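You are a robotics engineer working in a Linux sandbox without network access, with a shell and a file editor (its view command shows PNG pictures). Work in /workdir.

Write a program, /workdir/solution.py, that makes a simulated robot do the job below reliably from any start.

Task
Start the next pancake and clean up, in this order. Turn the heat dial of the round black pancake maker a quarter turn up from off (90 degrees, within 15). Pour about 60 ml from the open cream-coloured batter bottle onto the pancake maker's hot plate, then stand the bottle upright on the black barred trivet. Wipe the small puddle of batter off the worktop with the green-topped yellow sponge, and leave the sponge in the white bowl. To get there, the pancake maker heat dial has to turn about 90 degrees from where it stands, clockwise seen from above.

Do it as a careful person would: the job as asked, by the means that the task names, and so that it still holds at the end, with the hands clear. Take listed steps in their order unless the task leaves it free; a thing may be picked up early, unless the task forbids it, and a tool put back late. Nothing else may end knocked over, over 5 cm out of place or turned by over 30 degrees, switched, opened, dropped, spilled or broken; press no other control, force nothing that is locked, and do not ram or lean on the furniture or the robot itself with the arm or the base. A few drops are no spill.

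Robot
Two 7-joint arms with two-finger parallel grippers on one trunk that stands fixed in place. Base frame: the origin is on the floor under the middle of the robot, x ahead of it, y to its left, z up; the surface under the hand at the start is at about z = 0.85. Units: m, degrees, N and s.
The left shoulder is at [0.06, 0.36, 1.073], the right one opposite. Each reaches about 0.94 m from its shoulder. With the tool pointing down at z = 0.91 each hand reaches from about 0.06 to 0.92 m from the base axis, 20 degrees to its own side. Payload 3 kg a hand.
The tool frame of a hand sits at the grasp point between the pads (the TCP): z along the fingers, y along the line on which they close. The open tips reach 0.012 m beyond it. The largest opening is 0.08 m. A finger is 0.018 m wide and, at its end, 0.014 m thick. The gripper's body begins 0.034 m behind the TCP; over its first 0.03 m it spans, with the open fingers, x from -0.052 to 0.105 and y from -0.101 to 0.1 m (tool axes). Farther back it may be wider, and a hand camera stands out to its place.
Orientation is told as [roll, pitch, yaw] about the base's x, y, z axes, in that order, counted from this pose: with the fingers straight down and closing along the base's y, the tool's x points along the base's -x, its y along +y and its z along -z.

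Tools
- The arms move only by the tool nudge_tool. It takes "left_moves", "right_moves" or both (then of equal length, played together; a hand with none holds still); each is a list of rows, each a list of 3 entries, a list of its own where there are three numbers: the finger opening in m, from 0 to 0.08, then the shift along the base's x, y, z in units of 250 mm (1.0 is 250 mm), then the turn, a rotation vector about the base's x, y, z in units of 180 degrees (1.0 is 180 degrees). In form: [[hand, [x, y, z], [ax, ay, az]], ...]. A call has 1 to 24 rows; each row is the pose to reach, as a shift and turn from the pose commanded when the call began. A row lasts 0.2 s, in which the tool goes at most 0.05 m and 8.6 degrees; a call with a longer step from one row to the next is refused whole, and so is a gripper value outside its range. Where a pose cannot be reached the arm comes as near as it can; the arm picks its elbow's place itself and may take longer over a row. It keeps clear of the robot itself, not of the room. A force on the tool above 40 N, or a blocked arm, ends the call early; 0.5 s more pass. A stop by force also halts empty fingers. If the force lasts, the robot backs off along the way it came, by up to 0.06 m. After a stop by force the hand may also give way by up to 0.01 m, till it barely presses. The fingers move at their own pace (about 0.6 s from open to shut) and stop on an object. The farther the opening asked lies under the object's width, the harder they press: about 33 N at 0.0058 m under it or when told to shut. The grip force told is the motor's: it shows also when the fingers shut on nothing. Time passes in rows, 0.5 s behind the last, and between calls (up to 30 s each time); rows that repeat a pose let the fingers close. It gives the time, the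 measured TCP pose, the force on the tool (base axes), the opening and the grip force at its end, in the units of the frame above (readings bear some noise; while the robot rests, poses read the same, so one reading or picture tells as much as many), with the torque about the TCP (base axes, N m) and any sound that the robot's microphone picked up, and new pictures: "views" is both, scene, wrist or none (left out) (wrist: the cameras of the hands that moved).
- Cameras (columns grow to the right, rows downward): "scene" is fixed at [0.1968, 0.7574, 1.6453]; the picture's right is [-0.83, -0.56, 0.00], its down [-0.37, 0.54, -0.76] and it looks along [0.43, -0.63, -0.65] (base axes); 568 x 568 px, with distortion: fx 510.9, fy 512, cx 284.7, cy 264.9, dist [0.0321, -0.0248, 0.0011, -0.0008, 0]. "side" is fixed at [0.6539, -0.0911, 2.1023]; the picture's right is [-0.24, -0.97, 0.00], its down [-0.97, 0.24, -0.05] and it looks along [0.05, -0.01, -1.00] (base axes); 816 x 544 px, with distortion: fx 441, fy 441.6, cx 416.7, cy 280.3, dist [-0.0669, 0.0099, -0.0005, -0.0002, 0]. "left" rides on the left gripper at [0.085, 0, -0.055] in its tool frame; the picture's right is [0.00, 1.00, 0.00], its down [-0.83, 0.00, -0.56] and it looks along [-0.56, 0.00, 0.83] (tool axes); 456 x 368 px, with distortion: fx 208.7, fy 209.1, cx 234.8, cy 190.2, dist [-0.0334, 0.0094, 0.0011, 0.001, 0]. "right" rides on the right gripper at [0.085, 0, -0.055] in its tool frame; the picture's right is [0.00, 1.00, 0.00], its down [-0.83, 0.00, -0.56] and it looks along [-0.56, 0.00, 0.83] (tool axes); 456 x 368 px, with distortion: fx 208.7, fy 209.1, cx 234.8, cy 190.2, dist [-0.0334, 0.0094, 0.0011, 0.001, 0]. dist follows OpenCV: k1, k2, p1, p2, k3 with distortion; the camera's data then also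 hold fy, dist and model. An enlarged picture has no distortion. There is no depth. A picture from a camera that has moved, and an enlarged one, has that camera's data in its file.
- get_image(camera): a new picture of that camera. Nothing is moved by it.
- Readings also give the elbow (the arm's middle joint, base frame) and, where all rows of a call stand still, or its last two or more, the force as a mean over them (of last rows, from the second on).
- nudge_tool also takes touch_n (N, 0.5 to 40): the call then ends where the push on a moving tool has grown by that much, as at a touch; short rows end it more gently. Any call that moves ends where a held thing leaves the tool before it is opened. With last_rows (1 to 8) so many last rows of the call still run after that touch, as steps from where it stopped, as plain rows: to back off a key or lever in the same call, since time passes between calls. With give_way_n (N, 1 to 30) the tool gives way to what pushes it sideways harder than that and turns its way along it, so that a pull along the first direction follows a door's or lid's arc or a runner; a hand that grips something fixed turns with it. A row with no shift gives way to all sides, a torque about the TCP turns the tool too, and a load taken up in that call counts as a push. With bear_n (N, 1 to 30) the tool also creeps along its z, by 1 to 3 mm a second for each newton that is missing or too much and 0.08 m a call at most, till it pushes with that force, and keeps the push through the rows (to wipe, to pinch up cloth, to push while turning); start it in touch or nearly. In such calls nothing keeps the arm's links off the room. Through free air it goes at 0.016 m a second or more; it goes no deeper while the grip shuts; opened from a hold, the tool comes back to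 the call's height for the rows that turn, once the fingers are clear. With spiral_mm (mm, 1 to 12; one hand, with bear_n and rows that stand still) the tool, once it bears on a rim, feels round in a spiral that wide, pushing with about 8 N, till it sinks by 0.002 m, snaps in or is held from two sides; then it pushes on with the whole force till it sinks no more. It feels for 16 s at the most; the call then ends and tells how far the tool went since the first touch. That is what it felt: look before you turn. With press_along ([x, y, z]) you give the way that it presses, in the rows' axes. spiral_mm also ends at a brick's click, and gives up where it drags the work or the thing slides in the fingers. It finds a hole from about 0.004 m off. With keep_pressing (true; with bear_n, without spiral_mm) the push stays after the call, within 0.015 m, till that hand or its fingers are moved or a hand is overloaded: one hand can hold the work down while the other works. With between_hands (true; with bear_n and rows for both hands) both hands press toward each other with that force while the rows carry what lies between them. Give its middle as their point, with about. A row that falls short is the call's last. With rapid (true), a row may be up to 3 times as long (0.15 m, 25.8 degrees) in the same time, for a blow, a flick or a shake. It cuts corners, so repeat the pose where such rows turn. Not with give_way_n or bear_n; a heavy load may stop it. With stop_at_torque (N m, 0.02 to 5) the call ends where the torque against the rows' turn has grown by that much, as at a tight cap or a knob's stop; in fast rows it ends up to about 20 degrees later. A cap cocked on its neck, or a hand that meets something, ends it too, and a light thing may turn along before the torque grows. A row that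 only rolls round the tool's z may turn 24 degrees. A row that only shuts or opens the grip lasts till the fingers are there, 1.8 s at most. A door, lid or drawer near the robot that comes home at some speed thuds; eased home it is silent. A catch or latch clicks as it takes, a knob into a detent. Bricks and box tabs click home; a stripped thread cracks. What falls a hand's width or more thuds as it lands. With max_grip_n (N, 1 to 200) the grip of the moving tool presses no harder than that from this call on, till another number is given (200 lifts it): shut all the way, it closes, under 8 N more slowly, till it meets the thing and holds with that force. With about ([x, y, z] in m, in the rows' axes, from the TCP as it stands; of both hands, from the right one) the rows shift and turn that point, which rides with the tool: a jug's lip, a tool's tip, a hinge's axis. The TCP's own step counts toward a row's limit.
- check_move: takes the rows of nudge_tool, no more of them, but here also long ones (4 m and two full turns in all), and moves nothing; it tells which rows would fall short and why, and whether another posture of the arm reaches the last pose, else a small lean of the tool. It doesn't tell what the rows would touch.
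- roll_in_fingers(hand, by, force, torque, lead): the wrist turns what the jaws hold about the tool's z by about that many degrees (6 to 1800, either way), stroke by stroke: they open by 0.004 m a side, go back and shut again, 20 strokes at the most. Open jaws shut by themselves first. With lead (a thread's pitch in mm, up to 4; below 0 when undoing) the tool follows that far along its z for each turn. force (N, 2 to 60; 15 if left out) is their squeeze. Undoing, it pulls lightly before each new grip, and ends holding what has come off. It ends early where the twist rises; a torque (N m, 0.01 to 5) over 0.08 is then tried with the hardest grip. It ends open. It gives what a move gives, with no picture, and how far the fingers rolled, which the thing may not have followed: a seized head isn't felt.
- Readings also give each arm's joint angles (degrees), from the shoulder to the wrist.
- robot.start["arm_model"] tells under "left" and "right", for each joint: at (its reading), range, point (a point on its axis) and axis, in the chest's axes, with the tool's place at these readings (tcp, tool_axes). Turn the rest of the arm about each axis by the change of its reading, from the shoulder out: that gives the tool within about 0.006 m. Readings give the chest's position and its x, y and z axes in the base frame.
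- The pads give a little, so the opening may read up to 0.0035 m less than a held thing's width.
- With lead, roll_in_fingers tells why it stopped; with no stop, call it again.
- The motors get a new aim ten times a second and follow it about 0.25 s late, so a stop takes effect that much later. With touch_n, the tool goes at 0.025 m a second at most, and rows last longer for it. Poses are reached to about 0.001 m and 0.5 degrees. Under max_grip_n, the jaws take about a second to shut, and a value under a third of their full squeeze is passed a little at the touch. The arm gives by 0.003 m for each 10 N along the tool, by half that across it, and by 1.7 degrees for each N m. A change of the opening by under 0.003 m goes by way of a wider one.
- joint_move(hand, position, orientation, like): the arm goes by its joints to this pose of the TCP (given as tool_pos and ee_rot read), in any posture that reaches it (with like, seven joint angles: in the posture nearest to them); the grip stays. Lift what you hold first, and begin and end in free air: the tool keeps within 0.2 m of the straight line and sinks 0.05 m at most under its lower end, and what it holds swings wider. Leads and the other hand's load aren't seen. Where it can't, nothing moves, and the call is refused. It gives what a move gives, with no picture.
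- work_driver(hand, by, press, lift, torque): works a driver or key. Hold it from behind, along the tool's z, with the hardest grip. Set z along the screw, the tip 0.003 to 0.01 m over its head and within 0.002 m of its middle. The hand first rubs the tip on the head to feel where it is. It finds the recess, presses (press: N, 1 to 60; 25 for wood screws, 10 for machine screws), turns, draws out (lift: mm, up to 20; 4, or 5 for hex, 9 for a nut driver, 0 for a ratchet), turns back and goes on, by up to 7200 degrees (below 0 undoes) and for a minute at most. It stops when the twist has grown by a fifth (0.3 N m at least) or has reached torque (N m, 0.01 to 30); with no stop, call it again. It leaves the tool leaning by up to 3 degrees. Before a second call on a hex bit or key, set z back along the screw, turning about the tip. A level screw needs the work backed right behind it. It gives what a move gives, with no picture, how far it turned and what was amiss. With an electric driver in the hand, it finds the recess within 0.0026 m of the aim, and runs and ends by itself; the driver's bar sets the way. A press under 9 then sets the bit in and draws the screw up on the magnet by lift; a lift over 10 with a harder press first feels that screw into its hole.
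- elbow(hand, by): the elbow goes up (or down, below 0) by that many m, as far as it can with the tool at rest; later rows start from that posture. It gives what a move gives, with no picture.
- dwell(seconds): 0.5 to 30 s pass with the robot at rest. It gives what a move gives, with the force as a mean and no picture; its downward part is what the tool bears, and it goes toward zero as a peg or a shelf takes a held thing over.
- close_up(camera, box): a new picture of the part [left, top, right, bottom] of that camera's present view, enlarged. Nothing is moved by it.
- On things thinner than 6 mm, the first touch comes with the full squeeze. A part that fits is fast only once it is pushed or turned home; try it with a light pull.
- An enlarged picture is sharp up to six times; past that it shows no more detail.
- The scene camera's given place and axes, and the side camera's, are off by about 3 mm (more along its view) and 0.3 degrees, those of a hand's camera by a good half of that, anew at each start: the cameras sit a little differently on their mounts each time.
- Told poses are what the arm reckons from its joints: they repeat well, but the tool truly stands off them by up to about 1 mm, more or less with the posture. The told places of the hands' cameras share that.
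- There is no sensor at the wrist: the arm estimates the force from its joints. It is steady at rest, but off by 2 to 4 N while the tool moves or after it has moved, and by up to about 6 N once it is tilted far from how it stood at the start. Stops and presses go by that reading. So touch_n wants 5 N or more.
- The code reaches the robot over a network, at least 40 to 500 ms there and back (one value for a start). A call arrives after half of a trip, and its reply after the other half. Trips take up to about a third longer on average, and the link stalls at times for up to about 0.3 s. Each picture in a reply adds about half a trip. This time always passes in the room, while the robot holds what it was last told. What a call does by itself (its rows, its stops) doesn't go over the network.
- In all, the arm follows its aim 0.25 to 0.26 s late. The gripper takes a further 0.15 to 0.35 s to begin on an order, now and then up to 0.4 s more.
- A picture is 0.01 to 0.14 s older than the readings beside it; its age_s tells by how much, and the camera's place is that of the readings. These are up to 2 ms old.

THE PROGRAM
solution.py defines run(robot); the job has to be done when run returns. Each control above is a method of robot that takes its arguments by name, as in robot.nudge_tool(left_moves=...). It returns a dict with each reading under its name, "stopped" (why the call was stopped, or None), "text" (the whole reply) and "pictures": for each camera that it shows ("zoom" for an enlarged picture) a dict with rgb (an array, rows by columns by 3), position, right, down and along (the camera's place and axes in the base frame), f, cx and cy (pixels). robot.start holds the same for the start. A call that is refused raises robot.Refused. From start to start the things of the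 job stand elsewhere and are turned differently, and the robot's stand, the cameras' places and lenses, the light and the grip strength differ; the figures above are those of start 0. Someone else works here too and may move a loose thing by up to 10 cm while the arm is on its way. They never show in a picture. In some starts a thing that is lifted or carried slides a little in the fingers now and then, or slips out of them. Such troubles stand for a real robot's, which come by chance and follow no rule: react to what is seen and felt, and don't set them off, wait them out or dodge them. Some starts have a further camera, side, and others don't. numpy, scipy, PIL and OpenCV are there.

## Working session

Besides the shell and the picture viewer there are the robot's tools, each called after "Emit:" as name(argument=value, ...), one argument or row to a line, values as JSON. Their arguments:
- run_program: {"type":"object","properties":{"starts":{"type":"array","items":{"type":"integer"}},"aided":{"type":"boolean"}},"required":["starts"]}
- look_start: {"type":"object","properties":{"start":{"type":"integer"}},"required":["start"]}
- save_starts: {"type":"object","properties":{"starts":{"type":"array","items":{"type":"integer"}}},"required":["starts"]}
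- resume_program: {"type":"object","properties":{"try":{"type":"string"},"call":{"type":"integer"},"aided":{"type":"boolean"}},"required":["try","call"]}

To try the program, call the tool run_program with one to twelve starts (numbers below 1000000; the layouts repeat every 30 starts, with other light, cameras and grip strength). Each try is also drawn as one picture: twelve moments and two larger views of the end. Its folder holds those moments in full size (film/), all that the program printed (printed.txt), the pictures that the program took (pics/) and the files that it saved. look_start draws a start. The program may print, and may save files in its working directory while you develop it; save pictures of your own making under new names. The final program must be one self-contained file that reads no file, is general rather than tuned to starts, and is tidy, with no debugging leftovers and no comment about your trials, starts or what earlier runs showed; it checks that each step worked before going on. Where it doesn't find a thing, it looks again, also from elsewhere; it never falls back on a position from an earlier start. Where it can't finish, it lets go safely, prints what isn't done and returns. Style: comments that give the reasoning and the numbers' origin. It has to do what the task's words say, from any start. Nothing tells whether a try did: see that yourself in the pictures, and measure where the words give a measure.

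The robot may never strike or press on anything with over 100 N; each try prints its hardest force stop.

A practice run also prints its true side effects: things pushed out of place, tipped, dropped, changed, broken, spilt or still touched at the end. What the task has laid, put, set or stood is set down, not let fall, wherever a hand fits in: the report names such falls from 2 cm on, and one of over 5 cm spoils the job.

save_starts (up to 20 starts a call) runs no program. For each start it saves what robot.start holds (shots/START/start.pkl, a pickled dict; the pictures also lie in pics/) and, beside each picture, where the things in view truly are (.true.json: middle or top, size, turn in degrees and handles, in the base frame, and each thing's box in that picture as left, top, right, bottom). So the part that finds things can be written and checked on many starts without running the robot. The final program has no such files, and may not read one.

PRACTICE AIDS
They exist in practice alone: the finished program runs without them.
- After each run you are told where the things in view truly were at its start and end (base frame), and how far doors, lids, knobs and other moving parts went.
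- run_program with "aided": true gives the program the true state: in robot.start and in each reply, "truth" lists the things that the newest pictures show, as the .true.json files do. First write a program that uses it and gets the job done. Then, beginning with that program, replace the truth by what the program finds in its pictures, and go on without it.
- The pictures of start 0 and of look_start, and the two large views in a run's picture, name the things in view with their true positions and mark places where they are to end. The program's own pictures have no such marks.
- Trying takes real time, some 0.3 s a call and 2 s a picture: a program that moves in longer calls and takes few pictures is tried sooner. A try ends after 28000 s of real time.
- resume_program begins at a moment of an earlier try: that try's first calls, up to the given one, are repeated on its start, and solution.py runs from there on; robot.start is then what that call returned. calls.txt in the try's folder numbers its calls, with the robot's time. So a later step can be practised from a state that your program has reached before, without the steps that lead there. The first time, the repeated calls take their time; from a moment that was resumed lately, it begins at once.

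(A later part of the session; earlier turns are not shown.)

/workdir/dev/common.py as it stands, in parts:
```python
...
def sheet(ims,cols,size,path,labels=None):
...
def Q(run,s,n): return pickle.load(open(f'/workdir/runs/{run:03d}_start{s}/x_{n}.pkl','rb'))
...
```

```bash
cd /workdir/runs; for s in 6 9; do echo "=== $s"; grep -v '^$' 013_start$s/printed.txt | sed -n '16,90p' | cut -c1-200; done;  for s in 11 12 13 19; do echo "=== $s"; grep -v '^$' 013_start$s/printed.txt | sed -n '17,42p' | grep -E 'moved|stopped|heard| 0.07[5-8]' | cut -c1-150; done; ls -la --time-style=full-iso 013_start*/printed.txt | cut -c30-; ls 013_start6/pics | head
```

```text
=== 6
37.6 right [0.3905, -0.0648, 0.9454] 0.08 0.0 [-0.1, 3.5, 0.4]  
39.1 right [0.4286, -0.0969, 0.9449] 0.08 0.1 [-0.1, 5.3, 0.0]  
41.7 right [0.4667, -0.1289, 0.9448] 0.08 0.2 [0.0, 3.5, 1.2]  
43.7 right [0.4664, -0.1288, 0.9447] 0.0784 23.0 [-0.4, 3.5, 2.2]  
46.0 right [0.4673, -0.1292, 1.045] 0.0784 22.6 [1.4, 5.0, -5.2]  
   moved b6 batter bottle [0.484, -0.144, 0.956] [0.485, -0.144, 1.056] 0 rel [ 0.011  -0.      0.0231]
50.9 right [0.751, 0.1035, 1.045] 0.0784 22.8 [0.4, 3.4, -4.8]  
   moved b7 batter bottle [0.485, -0.144, 1.056] [0.774, 0.103, 1.056] 0 rel [0.011  0.0006 0.023 ]
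54.4 right [0.7509, 0.1034, 1.0452] 0.0784 22.9 [0.7, 2.4, -5.8]  
   moved b8 batter bottle [0.774, 0.103, 1.056] [0.774, 0.113, 1.051] 60 rel [0.0112 0.0002 0.0231]
57.9 right [0.7505, 0.1033, 1.0454] 0.0784 23.2 [0.1, 3.8, -5.4]  
   moved b9 batter bottle [0.774, 0.113, 1.051] [0.774, 0.103, 1.056] 0 rel [0.0106 0.0004 0.0235]
# pick 4 0.036
64.3 right [0.5399, -0.4582, 1.0438] 0.0784 23.1 [-0.4, 4.1, -5.1]  
65.3 right [0.5309, -0.4813, 1.0435] 0.0784 22.8 [0.1, 3.8, -4.1]  
   moved t0 batter bottle [0.774, 0.103, 1.057] [0.539, -0.502, 1.054] 0 rel [ 0.0106 -0.0005  0.0222]
67.8 right [0.5309, -0.4807, 0.9838] 0.0784 22.9 [1.1, 2.8, -4.6]  
   moved t1 batter bottle [0.539, -0.502, 1.054] [0.539, -0.502, 0.995] 0 rel [ 0.0113 -0.0003  0.0227]
72.1 right [0.5311, -0.481, 0.963] 0.0784 22.7 [-0.6, 3.6, -3.9] stopped in row 17 (right hand): the force on the tool changed by as much as was asked; the commanded pose now lies on the row's line, a
74.3 right [0.5312, -0.481, 0.9619] 0.08 0.1 [-0.4, 5.2, 0.8]  
76.5 right [0.507, -0.4152, 0.9622] 0.08 0.1 [0.8, 3.4, -0.2]  
   moved t2 batter bottle [0.539, -0.502, 0.995] [0.539, -0.502, 0.974] 0 rel [ 0.0118 -0.0005  0.0925]
78.7 right [0.5074, -0.4157, 1.1821] 0.08 0.0 [-1.3, 3.2, 0.5]  
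84.4 right [0.5003, -0.2534, 1.2129] 0.08 0.0 [-0.2, 1.0, 0.2]  
86.1 right [0.4998, -0.3004, 1.2196] 0.08 0.0 [0.4, 0.1, 0.4]  
88.5 right [0.5885, -0.1564, 1.1566] 0.08 0.0 [0.2, -0.2, 2.0]  
# pick 0 0.054
# sponge -36.1828268614004 (0, 0)
92.5 right [0.5681, -0.3012, 0.9927] 0.08 0.1 [1.5, 0.4, 0.8]  
94.0 right [0.5684, -0.3009, 0.913] 0.08 0.1 [0.3, 0.9, 1.5]  
95.7 right [0.5686, -0.3015, 0.8723] 0.08 0.1 [1.6, -0.4, 1.3]  
98.6 right [0.5688, -0.3013, 0.8731] 0.0406 6.9 [1.4, -1.0, 1.9]  
100.1 right [0.5678, -0.3015, 0.9728] 0.035 8.9 [0.1, -0.3, 0.4]  
   moved w4 sponge [0.568, -0.301, 0.867] [0.568, -0.301, 0.965] None rel [0.0001 0.0005 0.0078]
# pick 2 0.055
103.4 right [0.6291, -0.0897, 0.876] 0.0316 10.2 [1.0, -0.1, 2.2]  
104.9 right [0.6292, -0.0901, 0.8719] 0.0316 10.3 [-1.0, 0.5, 2.6]  
107.8 right [0.6292, -0.199, 0.8695] 0.0316 10.8 [0.5, 2.5, 6.1]  
109.3 right [0.6034, -0.1414, 0.9617] 0.0316 10.4 [1.6, 0.7, 1.3]  
   moved w5 sponge [0.568, -0.301, 0.965] [0.601, -0.14, 0.954] None rel [0.0008 0.0001 0.0081]
111.3 right [0.629, -0.2211, 0.8764] 0.0316 10.5 [0.2, 0.0, 1.1]  
112.8 right [0.6291, -0.2211, 0.8717] 0.0319 10.4 [-0.7, 1.8, 3.4]  
115.7 right [0.6293, -0.1122, 0.8693] 0.0319 10.9 [0.4, -2.4, 7.2]  
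117.5 right [0.6029, -0.1391, 0.9615] 0.0316 10.6 [0.8, 0.1, -0.2]  
   moved w6 sponge [0.601, -0.14, 0.954] [0.602, -0.138, 0.954] None rel [-0.0006  0.0005  0.0076]
# pick 4 0.067
# bowl (0, 0, 0)
122.2 right [0.7721, -0.4639, 1.0233] 0.0316 10.2 [1.1, 1.4, 1.0]  
   moved o0 sponge [0.602, -0.138, 0.954] [0.772, -0.464, 1.015] None rel [ 0.0001 -0.0001  0.0083]
124.2 right [0.7719, -0.4646, 0.9338] 0.0316 10.1 [1.3, -0.3, 1.1]  
129.7 right [0.772, -0.4649, 0.8875] 0.0316 10.4 [-0.2, 2.0, 3.3]  
130.7 right [0.7723, -0.4647, 0.8838] 0.0316 10.6 [0.0, 1.5, 4.3]  
   moved o1 sponge [0.772, -0.464, 1.015] [0.772, -0.465, 0.883] None rel [ 0.0003 -0.0003  0.0008]
136.6 right [0.7713, -0.4646, 0.8839] 0.0673 0.0 [1.0, -0.4, 4.0]  
   moved o2 sponge [0.772, -0.465, 0.883] [0.772, -0.465, 0.89] None rel [-0.0008 -0.0003 -0.0061]
138.9 right [0.7715, -0.4639, 1.002] 0.0716 0.1 [0.9, 0.6, 0.7]  
142.4 right [0.6286, -0.1545, 1.1674] 0.0716 0.1 [1.2, 0.8, 0.8]  
=== 9
35.4 right [0.3783, 0.088, 1.1265] 0.0799 0.0 [3.8, -4.0, 3.6]  ['right hand out of reach, approached as far as the arm can: row 1 (row 1: the arm would meet the other arm; short by 0.03 m and 0.0 deg
36.4 right [0.3783, 0.088, 1.1265] 0.0799 0.0 [3.6, -4.0, 3.4]  ['right hand out of reach, approached as far as the arm can: row 1 (row 1: the arm would meet the other arm; short by 0.036 m and 0.0 de
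42.0 right [0.4171, 0.0556, 0.9457] 0.0799 0.0 [2.8, -5.0, 5.1]  
44.0 right [0.4551, 0.0231, 0.9447] 0.0799 0.0 [3.4, -4.9, 4.9]  
45.8 right [0.4551, 0.0231, 0.945] 0.0781 28.8 [3.9, -4.6, 4.8]  
48.0 right [0.4557, 0.0227, 1.0456] 0.0779 28.8 [3.0, -4.4, -0.7]  
   moved b6 batter bottle [0.472, 0.009, 0.956] [0.473, 0.008, 1.057] 0 rel [0.0114 0.0001 0.0227]
51.4 right [0.7006, 0.1532, 1.0449] 0.0778 27.7 [6.6, -6.3, -1.2]  
   moved b7 batter bottle [0.473, 0.008, 1.057] [0.724, 0.152, 1.056] 0 rel [0.0111 0.0013 0.0234]
54.5 right [0.701, 0.1534, 1.0454] 0.0776 27.5 [6.1, -5.4, -1.0]  
   moved b8 batter bottle [0.724, 0.152, 1.056] [0.724, 0.161, 1.051] 60 rel [0.0094 0.0011 0.023 ]
57.7 right [0.7014, 0.1527, 1.0447] 0.0776 27.9 [6.1, -5.9, 0.1]  
   moved b9 batter bottle [0.724, 0.161, 1.051] [0.724, 0.153, 1.056] 0 rel [ 0.0113 -0.0002  0.0226]
# pick 4 0.031
63.6 right [0.5066, -0.4067, 1.0429] 0.0776 27.2 [1.1, -4.2, -0.1]  
64.4 right [0.4992, -0.4297, 1.0427] 0.0776 28.1 [1.3, -3.3, 0.0]  
   moved t0 batter bottle [0.724, 0.152, 1.056] [0.507, -0.452, 1.054] 0 rel [0.0113 0.0003 0.0236]
66.6 right [0.4996, -0.4295, 0.9835] 0.0776 28.1 [1.7, -3.6, 0.6]  
   moved t1 batter bottle [0.507, -0.452, 1.054] [0.507, -0.451, 0.994] 1 rel [0.0105 0.0004 0.0227]
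70.6 right [0.5, -0.429, 0.9638] 0.0776 27.6 [1.0, -3.8, 0.2] stopped in row 16 (right hand): the force on the tool changed by as much as was asked; the commanded pose now lies on the row's line, as f
71.9 right [0.4993, -0.4297, 0.9639] 0.0799 0.0 [0.5, -3.9, 3.3]  
74.3 right [0.475, -0.3639, 0.9635] 0.0799 0.0 [0.4, -3.2, 4.0]  
   moved t2 batter bottle [0.507, -0.451, 0.994] [0.508, -0.45, 0.974] 0 rel [ 0.0105 -0.0016  0.0922]
76.3 right [0.4753, -0.3639, 1.1836] 0.0799 0.1 [0.7, -3.8, 3.5]  
81.9 right [0.4995, -0.2539, 1.2127] 0.0799 0.1 [-1.8, -1.2, -0.4]  
83.6 right [0.4993, -0.3001, 1.2195] 0.0799 0.0 [-1.3, -0.5, 1.0]  
86.1 right [0.537, -0.1069, 1.1568] 0.0799 0.1 [-2.2, 0.2, 1.1]  
# pick 0 0.053
# sponge 16.645025297346336 (0, 0)
89.5 right [0.5038, -0.2388, 0.9937] 0.0799 0.1 [-1.0, -0.7, 0.1]  
90.9 right [0.5037, -0.2378, 0.9147] 0.0799 0.0 [-1.4, -0.6, 0.4]  
92.5 right [0.5037, -0.2379, 0.8743] 0.0799 0.0 [-1.2, -1.2, 0.2]  
96.3 right [0.5038, -0.2379, 0.8743] 0.0389 8.1 [-1.5, -0.5, 0.8]  
97.7 right [0.5037, -0.2389, 0.9744] 0.0353 9.3 [-1.4, -1.1, 0.2]  
   moved w4 sponge [0.504, -0.238, 0.867] [0.504, -0.239, 0.965] None rel [-0.0003 -0.0001  0.0094]
# pick 1 0.055
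100.3 right [0.5787, -0.0396, 0.8785] 0.0322 9.7 [-1.5, -1.1, 0.9]  
101.7 right [0.5785, -0.0401, 0.8737] 0.0324 10.6 [-1.9, -0.8, 3.3]  
104.8 right [0.5788, -0.1484, 0.8702] 0.0326 10.8 [-1.8, 1.9, 7.0]  
106.5 right [0.5533, -0.1219, 0.9616] 0.0322 9.4 [-2.7, -0.8, 0.8]  
   moved w5 sponge [0.504, -0.239, 0.965] [0.551, -0.124, 0.951] None rel [ 0.0004 -0.0006  0.011 ]
108.1 right [0.5785, -0.1715, 0.876] 0.0322 10.3 [-1.7, -1.4, 2.2]  
109.5 right [0.5789, -0.1716, 0.873] 0.0326 10.9 [-2.0, -0.8, 4.0]  
112.4 right [0.5796, -0.0634, 0.8703] 0.0326 10.7 [-0.3, -4.9, 7.5]  
114.1 right [0.5523, -0.118, 0.9607] 0.0322 9.5 [-1.8, 0.5, -0.3]  
   moved w6 sponge [0.551, -0.124, 0.951] [0.551, -0.12, 0.951] None rel [-0.0003 -0.0011  0.0099]
# pick 24 0.05
# bowl (20, 0, 0)
119.1 right [0.9068, -0.4275, 1.033] 0.0322 9.7 [-0.6, -1.4, -0.8]  
   moved o0 sponge [0.551, -0.12, 0.951] [0.911, -0.429, 1.023] None rel [-0.0007 -0.0012  0.0109]
121.0 right [0.9073, -0.4277, 0.9441] 0.0322 9.7 [0.6, -2.6, 0.7]  
126.9 right [0.9066, -0.428, 0.8982] 0.0317 9.5 [1.7, -1.3, 2.3]  
127.9 right [0.9071, -0.4279, 0.8941] 0.0317 10.2 [1.3, -1.8, 2.5]  
   moved o1 sponge [0.911, -0.428, 1.024] [0.912, -0.429, 0.887] None rel [-0.0023 -0.0007  0.0084]
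129.3 right [0.9067, -0.4277, 0.8934] 0.0716 0.0 [0.1, -2.2, 0.0]  
   moved o2 sponge [0.912, -0.429, 0.887] [0.915, -0.429, 0.891] None rel [-0.0071 -0.0006  0.0051]
131.3 right [0.907, -0.4276, 1.0132] 0.0716 0.0 [0.0, -1.6, 0.0]  
134.7 right [0.5782, -0.1039, 1.1661] 0.0716 0.1 [-0.7, -1.2, -0.5]  
=== 11
42.1 right [0.5051, -0.0147, 0.9454] 0.0765 35.9 [-1.6, -1.5, -0.1]  
   moved b5 batter bottle [0.522, -0.029, 0.956] [0.524, -0.031, 0.956] 0 rel [0.0106 0.0003 0.025 ]
44.4 right [0.5049, -0.0143, 1.0452] 0.0762 34.7 [-0.9, -0.8, -5.7]  
   moved b6 batter bottle [0.524, -0.031, 0.956] [0.524, -0.031, 1.056] 0 rel [0.0108 0.0005 0.0254]
47.8 right [0.7506, 0.1532, 1.0444] 0.0758 33.4 [-0.6, -2.0, -4.0]  
   moved b7 batter bottle [0.524, -0.031, 1.056] [0.776, 0.153, 1.055] 0 rel [0.0106 0.0002 0.0254]
51.0 right [0.7509, 0.1533, 1.0446] 0.0755 32.4 [-1.6, -0.1, -3.5]  
   moved b8 batter bottle [0.776, 0.153, 1.055] [0.777, 0.163, 1.05] 59 rel [ 0.0111 -0.0002  0.0261]
54.2 right [0.7511, 0.1536, 1.0448] 0.0755 33.0 [0.7, -0.7, -3.6]  
   moved b9 batter bottle [0.777, 0.163, 1.05] [0.777, 0.153, 1.055] 0 rel [0.0103 0.0007 0.0259]
60.1 right [0.5903, -0.4156, 1.0429] 0.0755 32.9 [-0.5, -0.7, -4.0]  
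61.1 right [0.5771, -0.4631, 1.0428] 0.0755 32.5 [-1.8, -1.7, -4.0]  
   moved t0 batter bottle [0.777, 0.154, 1.055] [0.586, -0.488, 1.053] 1 rel [0.0102 0.0002 0.0265]
63.3 right [0.5774, -0.4627, 0.9829] 0.0755 32.5 [0.2, -0.6, -5.0]  
   moved t1 batter bottle [0.586, -0.488, 1.053] [0.586, -0.487, 0.993] 1 rel [0.0101 0.0003 0.0258]
67.1 right [0.5778, -0.463, 0.9642] 0.0755 32.8 [-1.0, 0.2, -2.6] stopped in row 15 (right hand): the force on the tool changed by as much as was aske
   moved t2 batter bottle [0.586, -0.487, 0.993] [0.586, -0.486, 0.974] 0 rel [ 0.0099 -0.0004  0.0949]
=== 12
41.2 right [0.396, -0.0657, 0.9445] 0.0767 40.1 [6.1, -0.9, -0.6]  
   moved b5 batter bottle [0.413, -0.08, 0.956] [0.415, -0.081, 0.956] 0 rel [ 0.0115 -0.0005  0.0244]
43.4 right [0.3967, -0.0663, 1.0449] 0.0767 40.3 [3.4, -1.0, -5.9]  
   moved b6 batter bottle [0.415, -0.081, 0.956] [0.415, -0.081, 1.056] 0 rel [ 0.0111 -0.0006  0.0234]
   moved b7 batter bottle [0.415, -0.081, 1.056] [0.681, 0.154, 1.054] 5 rel [ 0.0098 -0.0006  0.0303]
   moved b8 batter bottle [0.681, 0.154, 1.054] [0.681, 0.161, 1.05] 61 rel [0.0098 0.0003 0.03  ]
   moved b9 batter bottle [0.681, 0.161, 1.05] [0.681, 0.154, 1.054] 5 rel [ 0.0099 -0.0008  0.0305]
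   moved t0 batter bottle [0.681, 0.154, 1.054] [0.45, -0.373, 1.052] 5 rel [ 0.0091 -0.0003  0.0308]
   moved t1 batter bottle [0.45, -0.372, 1.052] [0.451, -0.372, 0.992] 5 rel [ 0.0089 -0.0014  0.0301]
64.7 right [0.4394, -0.3443, 0.9674] 0.0734 37.1 [2.8, 1.3, -4.2] stopped in row 13 (right hand): the force on the tool changed by as much as was aske
   moved t2 batter bottle [0.451, -0.372, 0.992] [0.446, -0.363, 0.974] 0 rel [0.0071 0.0005 0.09  ]
=== 13
40.9 right [0.336, -0.1048, 0.9453] 0.077 38.9 [1.8, 0.2, -3.0]  
   moved b5 batter bottle [0.353, -0.119, 0.956] [0.354, -0.121, 0.956] 0 rel [0.0107 0.0009 0.0242]
43.1 right [0.3362, -0.1043, 1.0451] 0.0769 39.1 [2.8, -0.9, -7.8]  
   moved b6 batter bottle [0.354, -0.121, 0.956] [0.355, -0.12, 1.056] 0 rel [ 0.011  -0.0001  0.0245]
48.1 right [0.6014, 0.2537, 1.0451] 0.0768 38.5 [0.4, -1.1, -6.3]  
   moved b7 batter bottle [0.355, -0.12, 1.056] [0.626, 0.253, 1.056] 0 rel [0.0109 0.0006 0.0246]
51.4 right [0.6011, 0.2538, 1.0453] 0.0765 36.8 [1.8, -1.0, -6.5]  
   moved b8 batter bottle [0.626, 0.253, 1.056] [0.626, 0.262, 1.051] 60 rel [0.01   0.0008 0.0249]
54.9 right [0.6015, 0.2539, 1.0451] 0.0765 37.6 [0.1, -1.1, -6.1]  
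   moved b9 batter bottle [0.626, 0.262, 1.051] [0.626, 0.253, 1.056] 0 rel [0.0109 0.0009 0.0245]
60.7 right [0.4103, -0.3142, 1.0437] 0.0765 36.8 [3.0, -0.8, -5.2]  
   moved t0 batter bottle [0.626, 0.253, 1.055] [0.418, -0.338, 1.054] 0 rel [0.0104 0.0008 0.025 ]
62.7 right [0.4106, -0.3138, 0.9837] 0.0765 37.1 [0.6, -1.0, -4.9]  
   moved t1 batter bottle [0.418, -0.338, 1.054] [0.419, -0.338, 0.994] 0 rel [0.0104 0.0004 0.0256]
66.7 right [0.411, -0.3134, 0.9641] 0.0765 36.8 [2.2, -1.5, -4.1] stopped in row 16 (right hand): the force on the tool changed by as much as was aske
   moved t2 batter bottle [0.419, -0.338, 0.994] [0.419, -0.337, 0.974] 0 rel [ 0.0114 -0.0004  0.0946]
=== 19
49.3 right [0.426, -0.1206, 0.9447] 0.0783 22.0 [2.0, 0.6, -0.8]  
52.0 right [0.426, -0.1209, 1.0448] 0.0783 22.0 [3.4, 0.8, -4.8]  
   moved b6 batter bottle [0.444, -0.135, 0.956] [0.443, -0.135, 1.056] 0 rel [ 0.0113 -0.0002  0.022 ]
56.5 right [0.7006, 0.1535, 1.0443] 0.0783 22.0 [3.3, 0.3, -1.8]  
   moved b7 batter bottle [0.443, -0.135, 1.056] [0.724, 0.154, 1.055] 0 rel [ 0.0108 -0.0005  0.0234]
60.3 right [0.7007, 0.1543, 1.0445] 0.0783 22.3 [2.7, -0.9, -3.8]  
   moved b8 batter bottle [0.724, 0.154, 1.055] [0.723, 0.165, 1.05] 60 rel [ 0.012  -0.0005  0.0223]
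64.0 right [0.7011, 0.153, 1.0447] 0.0783 21.6 [3.8, -0.4, -3.6]  
   moved b9 batter bottle [0.723, 0.165, 1.05] [0.724, 0.154, 1.056] 0 rel [ 0.0113 -0.0009  0.0229]
70.0 right [0.5022, -0.2788, 1.0428] 0.0783 21.8 [2.1, -0.7, -3.5]  
   moved t0 batter bottle [0.724, 0.154, 1.056] [0.51, -0.3, 1.054] 0 rel [0.0112 0.     0.0226]
73.4 right [0.5026, -0.2787, 0.9827] 0.0783 22.2 [3.2, 0.4, -3.1]  
   moved t1 batter bottle [0.51, -0.299, 1.054] [0.511, -0.3, 0.994] 0 rel [ 0.0113 -0.0005  0.0229]
77.9 right [0.5025, -0.2793, 0.963] 0.0783 22.1 [2.0, 0.1, -3.5] stopped in row 16 (right hand): the force on the tool changed by as much as was asked
   moved t2 batter bottle [0.511, -0.3, 0.994] [0.51, -0.3, 0.974] 0 rel [0.0104 0.0002 0.092 ]
4 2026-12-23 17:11:55.882410424 +0000 013_start1/printed.txt
7 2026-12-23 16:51:37.477599054 +0000 013_start10/printed.txt
4 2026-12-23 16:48:54.558526800 +0000 013_start11/printed.txt
1 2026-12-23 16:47:53.808563104 +0000 013_start12/printed.txt
7 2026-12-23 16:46:51.951102175 +0000 013_start13/printed.txt
3 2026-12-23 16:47:31.614426378 +0000 013_start19/printed.txt
1 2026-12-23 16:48:52.135196128 +0000 013_start26/printed.txt
2 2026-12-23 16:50:15.368090821 +0000 013_start3/printed.txt
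4 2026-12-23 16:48:05.992625750 +0000 013_start6/printed.txt
6 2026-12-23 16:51:40.428552927 +0000 013_start7/printed.txt
1 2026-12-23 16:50:41.588102729 +0000 013_start8/printed.txt
1 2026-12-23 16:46:54.529309134 +0000 013_start9/printed.txt
000_left.json
000_left.png
000_right.json
000_right.png
000_scene.json
000_scene.png
000_side.json
000_side.png
003_left.json
003_left.png
```

```bash
cd /workdir/dev; python - <<'E'
from common import *
sheet([Q(13,s,n+'_right')['rgb'] for s in [8,26,6,19] for n in ['b2','b3','b4','b5']],4,(456,368),'/workdir/view/a.png',[f'{s} {n}' for s in [8,26,6,19] for n in ['b2','b3','b4','b5']])
E
```

```text
(no output)
```

View /workdir/view/a.png

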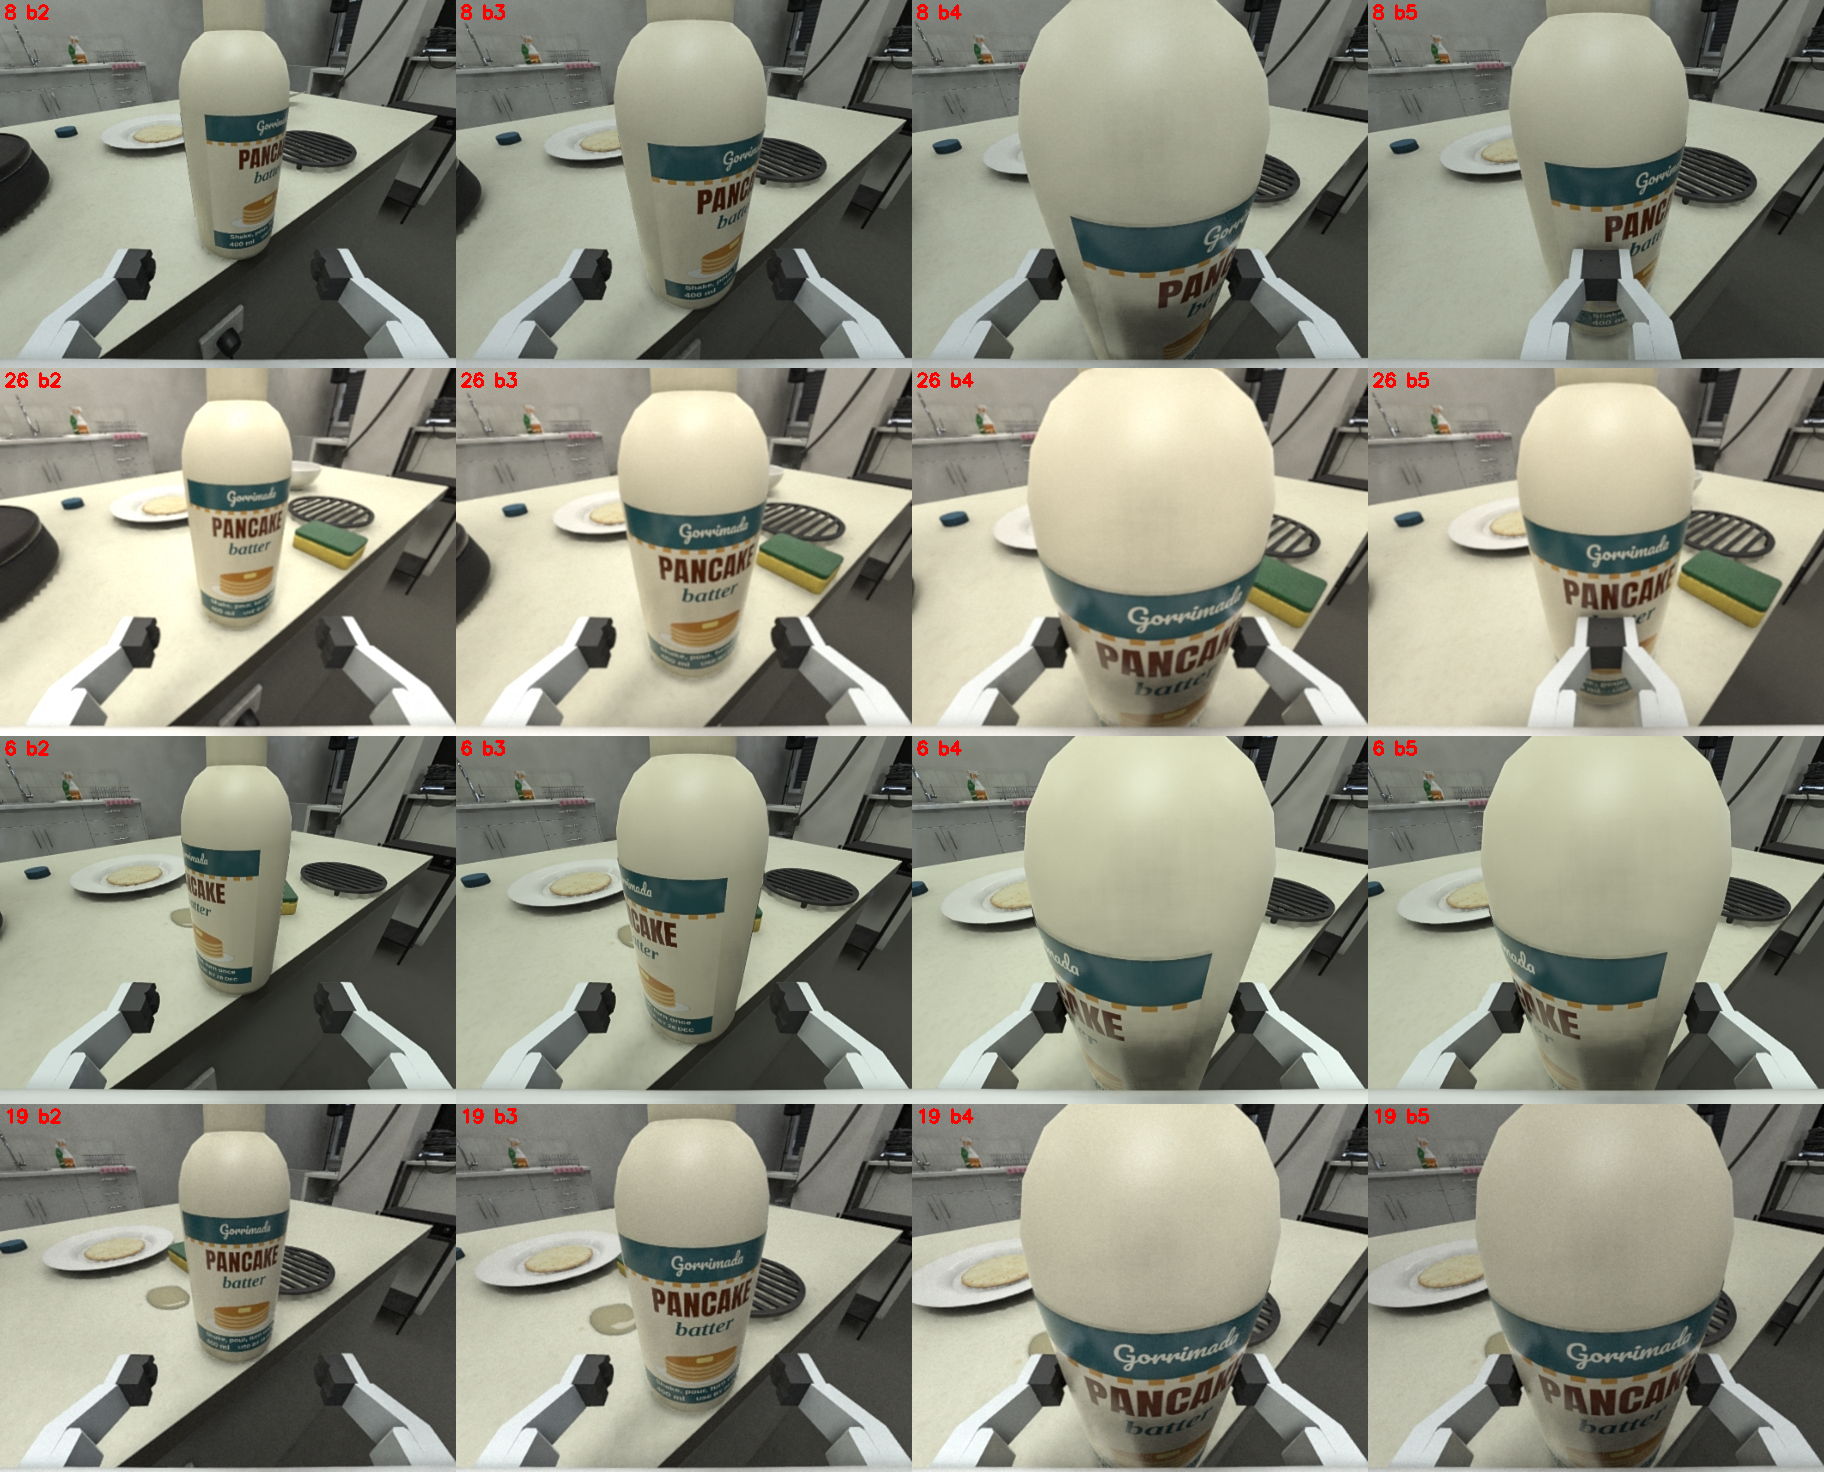

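```bash
cd /workdir && ls && ls src dev runs | head -150 && cat src/p0_head.py src/p1_arm.py
```

```text
dev
pics
runs
shots
solution.py
src
start0
view
dev:
a1.py
a2.py
a3.py
a4.py
a5.py
a6.py
a7.py
common.py
e1.py
e10.py
e2.py
e3.py
e4.py
e5.py
e6.py
e7.py
e8.py
e9.py
k1.py
k2.py
k3.py
k4.py
k5.py
k6.py
kin.py
lev.py
lib0.py
list.py
m1.py

runs:
003_start0
004_start0
005_start0
005_start4
006_start0
006_start4
007_start0
008_start0
009_start0
009_start1
009_start2
009_start5
010_start0
011_start120
011_start150
011_start180
011_start210
011_start240
011_start30
011_start60
011_start90
012_start30
012_start60
012_start90
013_start1
013_start10
013_start11
013_start12
013_start13
013_start19
013_start26
013_start3
013_start6
013_start7
013_start8
013_start9

src:
p0_head.py
p1_arm.py
"""Start the next pancake and clean up.

The left hand turns the heat dial and serves as a movable eye. The right hand
pours, stands the bottle on the trivet, wipes the puddle up and leaves the
sponge in the bowl. Things are found by their known shape and colour, looked
for again just before they are touched, and every step is checked by sight or
by feel. Units are metres, degrees, newtons and millilitres, in the base frame.
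"""
from collections import namedtuple

import cv2
import numpy as np
from scipy import ndimage
from scipy.optimize import least_squares, minimize
from scipy.spatial.transform import Rotation

# Sizes as measured on the things themselves; heights are above the floor.
WORKTOP = 0.85
HOT_PLATE_RADIUS, HOT_PLATE_TOP = 0.15, 0.916
DIAL_FROM_PLATE, DIAL_HEIGHT, DIAL_LEAN = 0.181, 0.888, 23.4
BOTTLE_RADIUS, BOTTLE_HEIGHT = 0.042, 0.212
BORE_RADIUS, NECK_BORE_RADIUS = 0.041, 0.019
TRIVET_RADIUS, TRIVET_TOP = 0.09, 0.868
SPONGE_LENGTH, SPONGE_WIDTH, SPONGE_TOP = 0.09, 0.06, 0.882
BOWL_RADIUS, BOWL_TOP = 0.075, 0.918
DISH_RADIUS, DISH_TOP = 0.128, 0.872

OPEN, SHUT = 0.08, 0.0
UP = np.array([0.0, 0.0, 1.0])
# The hand camera's place in the tool frame, and the angle of its view to the fingers.
CAMERA_PLACE, CAMERA_SLANT = np.array([0.085, 0.0, -0.055]), 34.0


class Unfinished(Exception):
    """A step cannot be completed; the message says why."""


# ---------------------------------------------------------------- geometry

Pose = namedtuple("Pose", "place axes")  # the columns of axes are the tool's x, y and z


def unit(v):
    return v / np.linalg.norm(v, axis=-1, keepdims=True)


def heading(degrees):
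    """Level unit vector(s) at that angle from the base's x."""
    a = np.radians(degrees)
    return np.stack([np.cos(a), np.sin(a), np.zeros_like(a)], axis=-1)


def bearing(v):
    return np.degrees(np.arctan2(v[1], v[0]))


def turn(axis, degrees):
    return Rotation.from_rotvec(np.radians(degrees) * np.asarray(axis, float)).as_matrix()


def at_height(point, z):
    return np.array([point[0], point[1], z])


def apart(a, b):
    """Distance of two points as seen from above."""
    return float(np.hypot(a[0] - b[0], a[1] - b[1]))


def tool_axes(roll, pitch, yaw):
    """Tool axes for an orientation as the robot tells it."""
    return Rotation.from_euler("xyz", [roll, pitch, yaw], degrees=True).as_matrix() @ np.diag([-1.0, 1.0, -1.0])


def pointing(fingers, camera_side):
    """Tool axes from two unit vectors at right angles: along the fingers and toward the camera."""
    return np.column_stack([camera_side, np.cross(fingers, camera_side), fingers])


def shifted(pose, by):
    return Pose(pose.place + by, pose.axes)


def backed(pose, distance):
    return shifted(pose, -distance * pose.axes[:, 2])


def between(a, b, share):
    spin = Rotation.from_matrix(b.axes @ np.swapaxes(a.axes, -1, -2)).as_rotvec()
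    return Pose(a.place + share * (b.place - a.place), Rotation.from_rotvec(share * spin).as_matrix() @ a.axes)


def steps_needed(a, b, metres, degrees):
    angle = np.degrees(Rotation.from_matrix(b.axes @ np.swapaxes(a.axes, -1, -2)).magnitude())
    length = np.linalg.norm(b.place - a.place, axis=-1)
    return max(1, int(np.ceil(max(np.max(length) / metres, np.max(angle) / degrees))))


def viewpoint(target, distance, slant, yaw):
    """Pose from which the hand camera looks at target, slanted from straight down toward yaw."""
    axes = tool_axes(0, CAMERA_SLANT - slant, yaw)
    view = np.sin(np.radians(slant)) * heading(yaw) - np.cos(np.radians(slant)) * UP
    return Pose(target - distance * view - axes @ CAMERA_PLACE, axes)


# ---------------------------------------------------------------- the arms

# Balls that cover the right arm, fitted to its outline in the fixed cameras; the left is its mirror image.
# Upper arm: share of the way from shoulder to joint 3, radius. Elbow: offset along its axis, radius.
UPPER_ARM_BALLS = np.array([(0.0, 0.075), (0.35, 0.065), (0.7, 0.06)])
ELBOW_BALLS = np.array([(-0.06, 0.055), (0.0, 0.06), (0.06, 0.055)])
# Forearm: offsets from the wrist along the axes of joints 5 and 6, radius.
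FOREARM_BALLS = np.array([(-0.29, 0, 0.058), (-0.22, 0, 0.055), (-0.18, 0.05, 0.045), (-0.12, 0.08, 0.035),
                          (-0.06, 0.09, 0.04), (0, 0.08, 0.052), (0, 0.025, 0.053), (0, -0.03, 0.052)])
# Hand: place in the tool frame, radius.
HAND_BALLS = np.array([(0, 0, -0.25, 0.047), (0, 0, -0.195, 0.047), (0, 0, -0.14, 0.046), (0, -0.068, -0.125, 0.027),
                       (0.085, 0, -0.06, 0.026), (0.05, 0, -0.085, 0.018), (-0.037, 0, -0.06, 0.022)]
                      + [(0, y, z, 0.027) for y in np.linspace(-0.078, 0.078, 5) for z in (-0.058, -0.085)])
# Obstacles are upright cylinders (x, y, radius, top). These two are always there: worktop and mast.
FIXTURES = [(0.0, 0.0, 9.0, WORKTOP), (-0.15, 0.0, 0.04, 3.0)]


class Arm:
    """One arm: moves it, and rehearses routes on its joint model."""

    def __init__(self, robot, side):
        self.robot, self.side = robot, side
        self.mirror = 1 if side == "right" else -1
        model = robot.start["arm_model"][side]
        chest, origin = np.array(robot.start["chest axes"]), np.array(robot.start["chest position"])
        self.rest, self.limits = np.radians(model["at"]), np.radians(model["range"])
        self.pivots, self.spindles = np.array(model["point"]) @ chest + origin, unit(np.array(model["axis"]) @ chest)
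        self.rest_pose = Pose(np.array(model["tcp"]) @ chest + origin, (np.array(model["tool_axes"]) @ chest).T)
        self.read(robot.start)
        self.aim = self.pose  # rows count from the commanded pose, not from the measured one
        self.grip = min(self.opening, OPEN)

    def read(self, reply):
        self.pose = Pose(np.array(reply[self.side + "_tool_pos"]), tool_axes(*reply[self.side + "_ee_rot"]))
        self.opening = reply[self.side + "_opening"]
        self.force = np.array(reply[self.side + "_contact_force"])
        self.joints = np.radians(reply[self.side + "_joint angles"])

    def play(self, poses, grip=None, **options):
        """Run one row for each pose. False if the arm was stopped or fell short."""
        self.grip = self.grip if grip is None else grip
        for first in range(0, len(poses), 24):
            batch = poses[first:first + 24]
            rows = [[float(self.grip), ((p.place - self.aim.place) / 0.25).tolist(),
                     (Rotation.from_matrix(p.axes @ self.aim.axes.T).as_rotvec() / np.pi).tolist()] for p in batch]
            reply = self.robot.nudge_tool(**{self.side + "_moves": rows}, **options)
            self.read(reply)
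            if reply["stopped"] or "out of reach" in reply["text"]:
                self.aim = self.pose
                return False
            self.aim = batch[-1]
        return True

    def go(self, *route, grip=None, pace=0.04, swing=7.0, **options):
        """Go straight from pose to pose, at most pace metres and swing degrees a row."""
        poses, last = [], self.aim
        for pose in route:
            n = steps_needed(last, pose, pace, swing)
            poses += [between(last, pose, (i + 1) / n) for i in range(n)]
            last = pose
        return self.play(poses, grip, **options)

    def set_grip(self, opening, **options):
        self.play([self.aim], opening, **options)

    def chain(self, joints):
        """Tool pose, joint places and joint axes for each row of joint angles."""
        spin, shift = np.tile(np.eye(3), (len(joints), 1, 1)), np.zeros((len(joints), 3))
        pivots, spindles = [], []
        for pivot, spindle, angle in zip(self.pivots, self.spindles, (joints - self.rest).T):
            pivots.append(spin @ pivot + shift)
            spindles.append(spin @ spindle)
            spin = spin @ Rotation.from_rotvec(np.outer(angle, spindle)).as_matrix()
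            shift = pivots[-1] - spin @ pivot
        tool = Pose(spin @ self.rest_pose.place + shift, spin @ self.rest_pose.axes)
        return tool, np.stack(pivots, 1), np.stack(spindles, 1)

    def balls(self, joints):
        """Centres (for each row of joint angles) and radii of the balls that cover the arm."""
        tool, at, axis = self.chain(joints)
        centres = [at[:, [1]] + UPPER_ARM_BALLS[:, :1] * (at[:, [2]] - at[:, [1]]),
                   at[:, [3]] + ELBOW_BALLS[:, :1] * axis[:, [3]],
                   at[:, [5]] + self.mirror * FOREARM_BALLS[:, :2] @ axis[:, 4:6],
                   tool.place[:, None] + (HAND_BALLS[:, :3] * [1, self.mirror, 1]) @ np.swapaxes(tool.axes, 1, 2)]
        radii = [group[:, -1] for group in (UPPER_ARM_BALLS, ELBOW_BALLS, FOREARM_BALLS, HAND_BALLS)]
        return np.concatenate(centres, 1), np.concatenate(radii)

    def follow(self, joints, goal):
        """Joint angles for nearby goals, and what is left of the error. Like the arm, it moves its joints least."""
        for _ in range(3):
            tool, at, axis = self.chain(joints)
            twist = Rotation.from_matrix(goal.axes @ np.swapaxes(tool.axes, 1, 2)).as_rotvec()
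            error = np.hstack([goal.place - tool.place, 0.3 * twist])
            rates = np.concatenate([np.cross(axis, tool.place[:, None] - at), 0.3 * axis], 2)
            change = rates @ np.linalg.solve(np.swapaxes(rates, 1, 2) @ rates + 1e-4 * np.eye(6), error[..., None])
            joints = np.clip(joints + np.clip(change[..., 0], -0.4, 0.4), *self.limits.T)
        return joints, np.linalg.norm(error, axis=1)

    def rehearse(self, routes, obstacles):
        """The least room, in metres, that each route leaves; below zero it cannot be driven.

        Routes are equally long lists of poses. A degree left to a joint's end counts as 3 mm.
        """
        cylinders = np.array(FIXTURES + list(obstacles))
        joints = np.tile(self.joints, (len(routes), 1))
        last, room = self.chain(joints)[0], np.full(len(routes), np.inf)
        for stage in zip(*routes):
            goal = Pose(np.array([p.place for p in stage]), np.array([p.axes for p in stage]))
            n = steps_needed(last, goal, 0.025, 6)
            for i in range(n):
                joints, error = self.follow(joints, between(last, goal, (i + 1) / n))
                centres, radii = self.balls(joints)
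                beside = np.linalg.norm(centres[:, :, None, :2] - cylinders[:, :2], axis=-1) - cylinders[:, 2]
                above = centres[:, :, None, 2] - cylinders[:, 3]
                gaps = np.hypot(np.maximum(beside, 0), np.maximum(above, 0)) - radii[:, None]
                slack = np.degrees(np.minimum(joints - self.limits[:, 0], self.limits[:, 1] - joints).min(1))
                room = np.minimum.reduce([room, gaps.min((1, 2)), 0.003 * slack, np.where(error > 0.002, -error, 1)])
            last = goal
        return room
```

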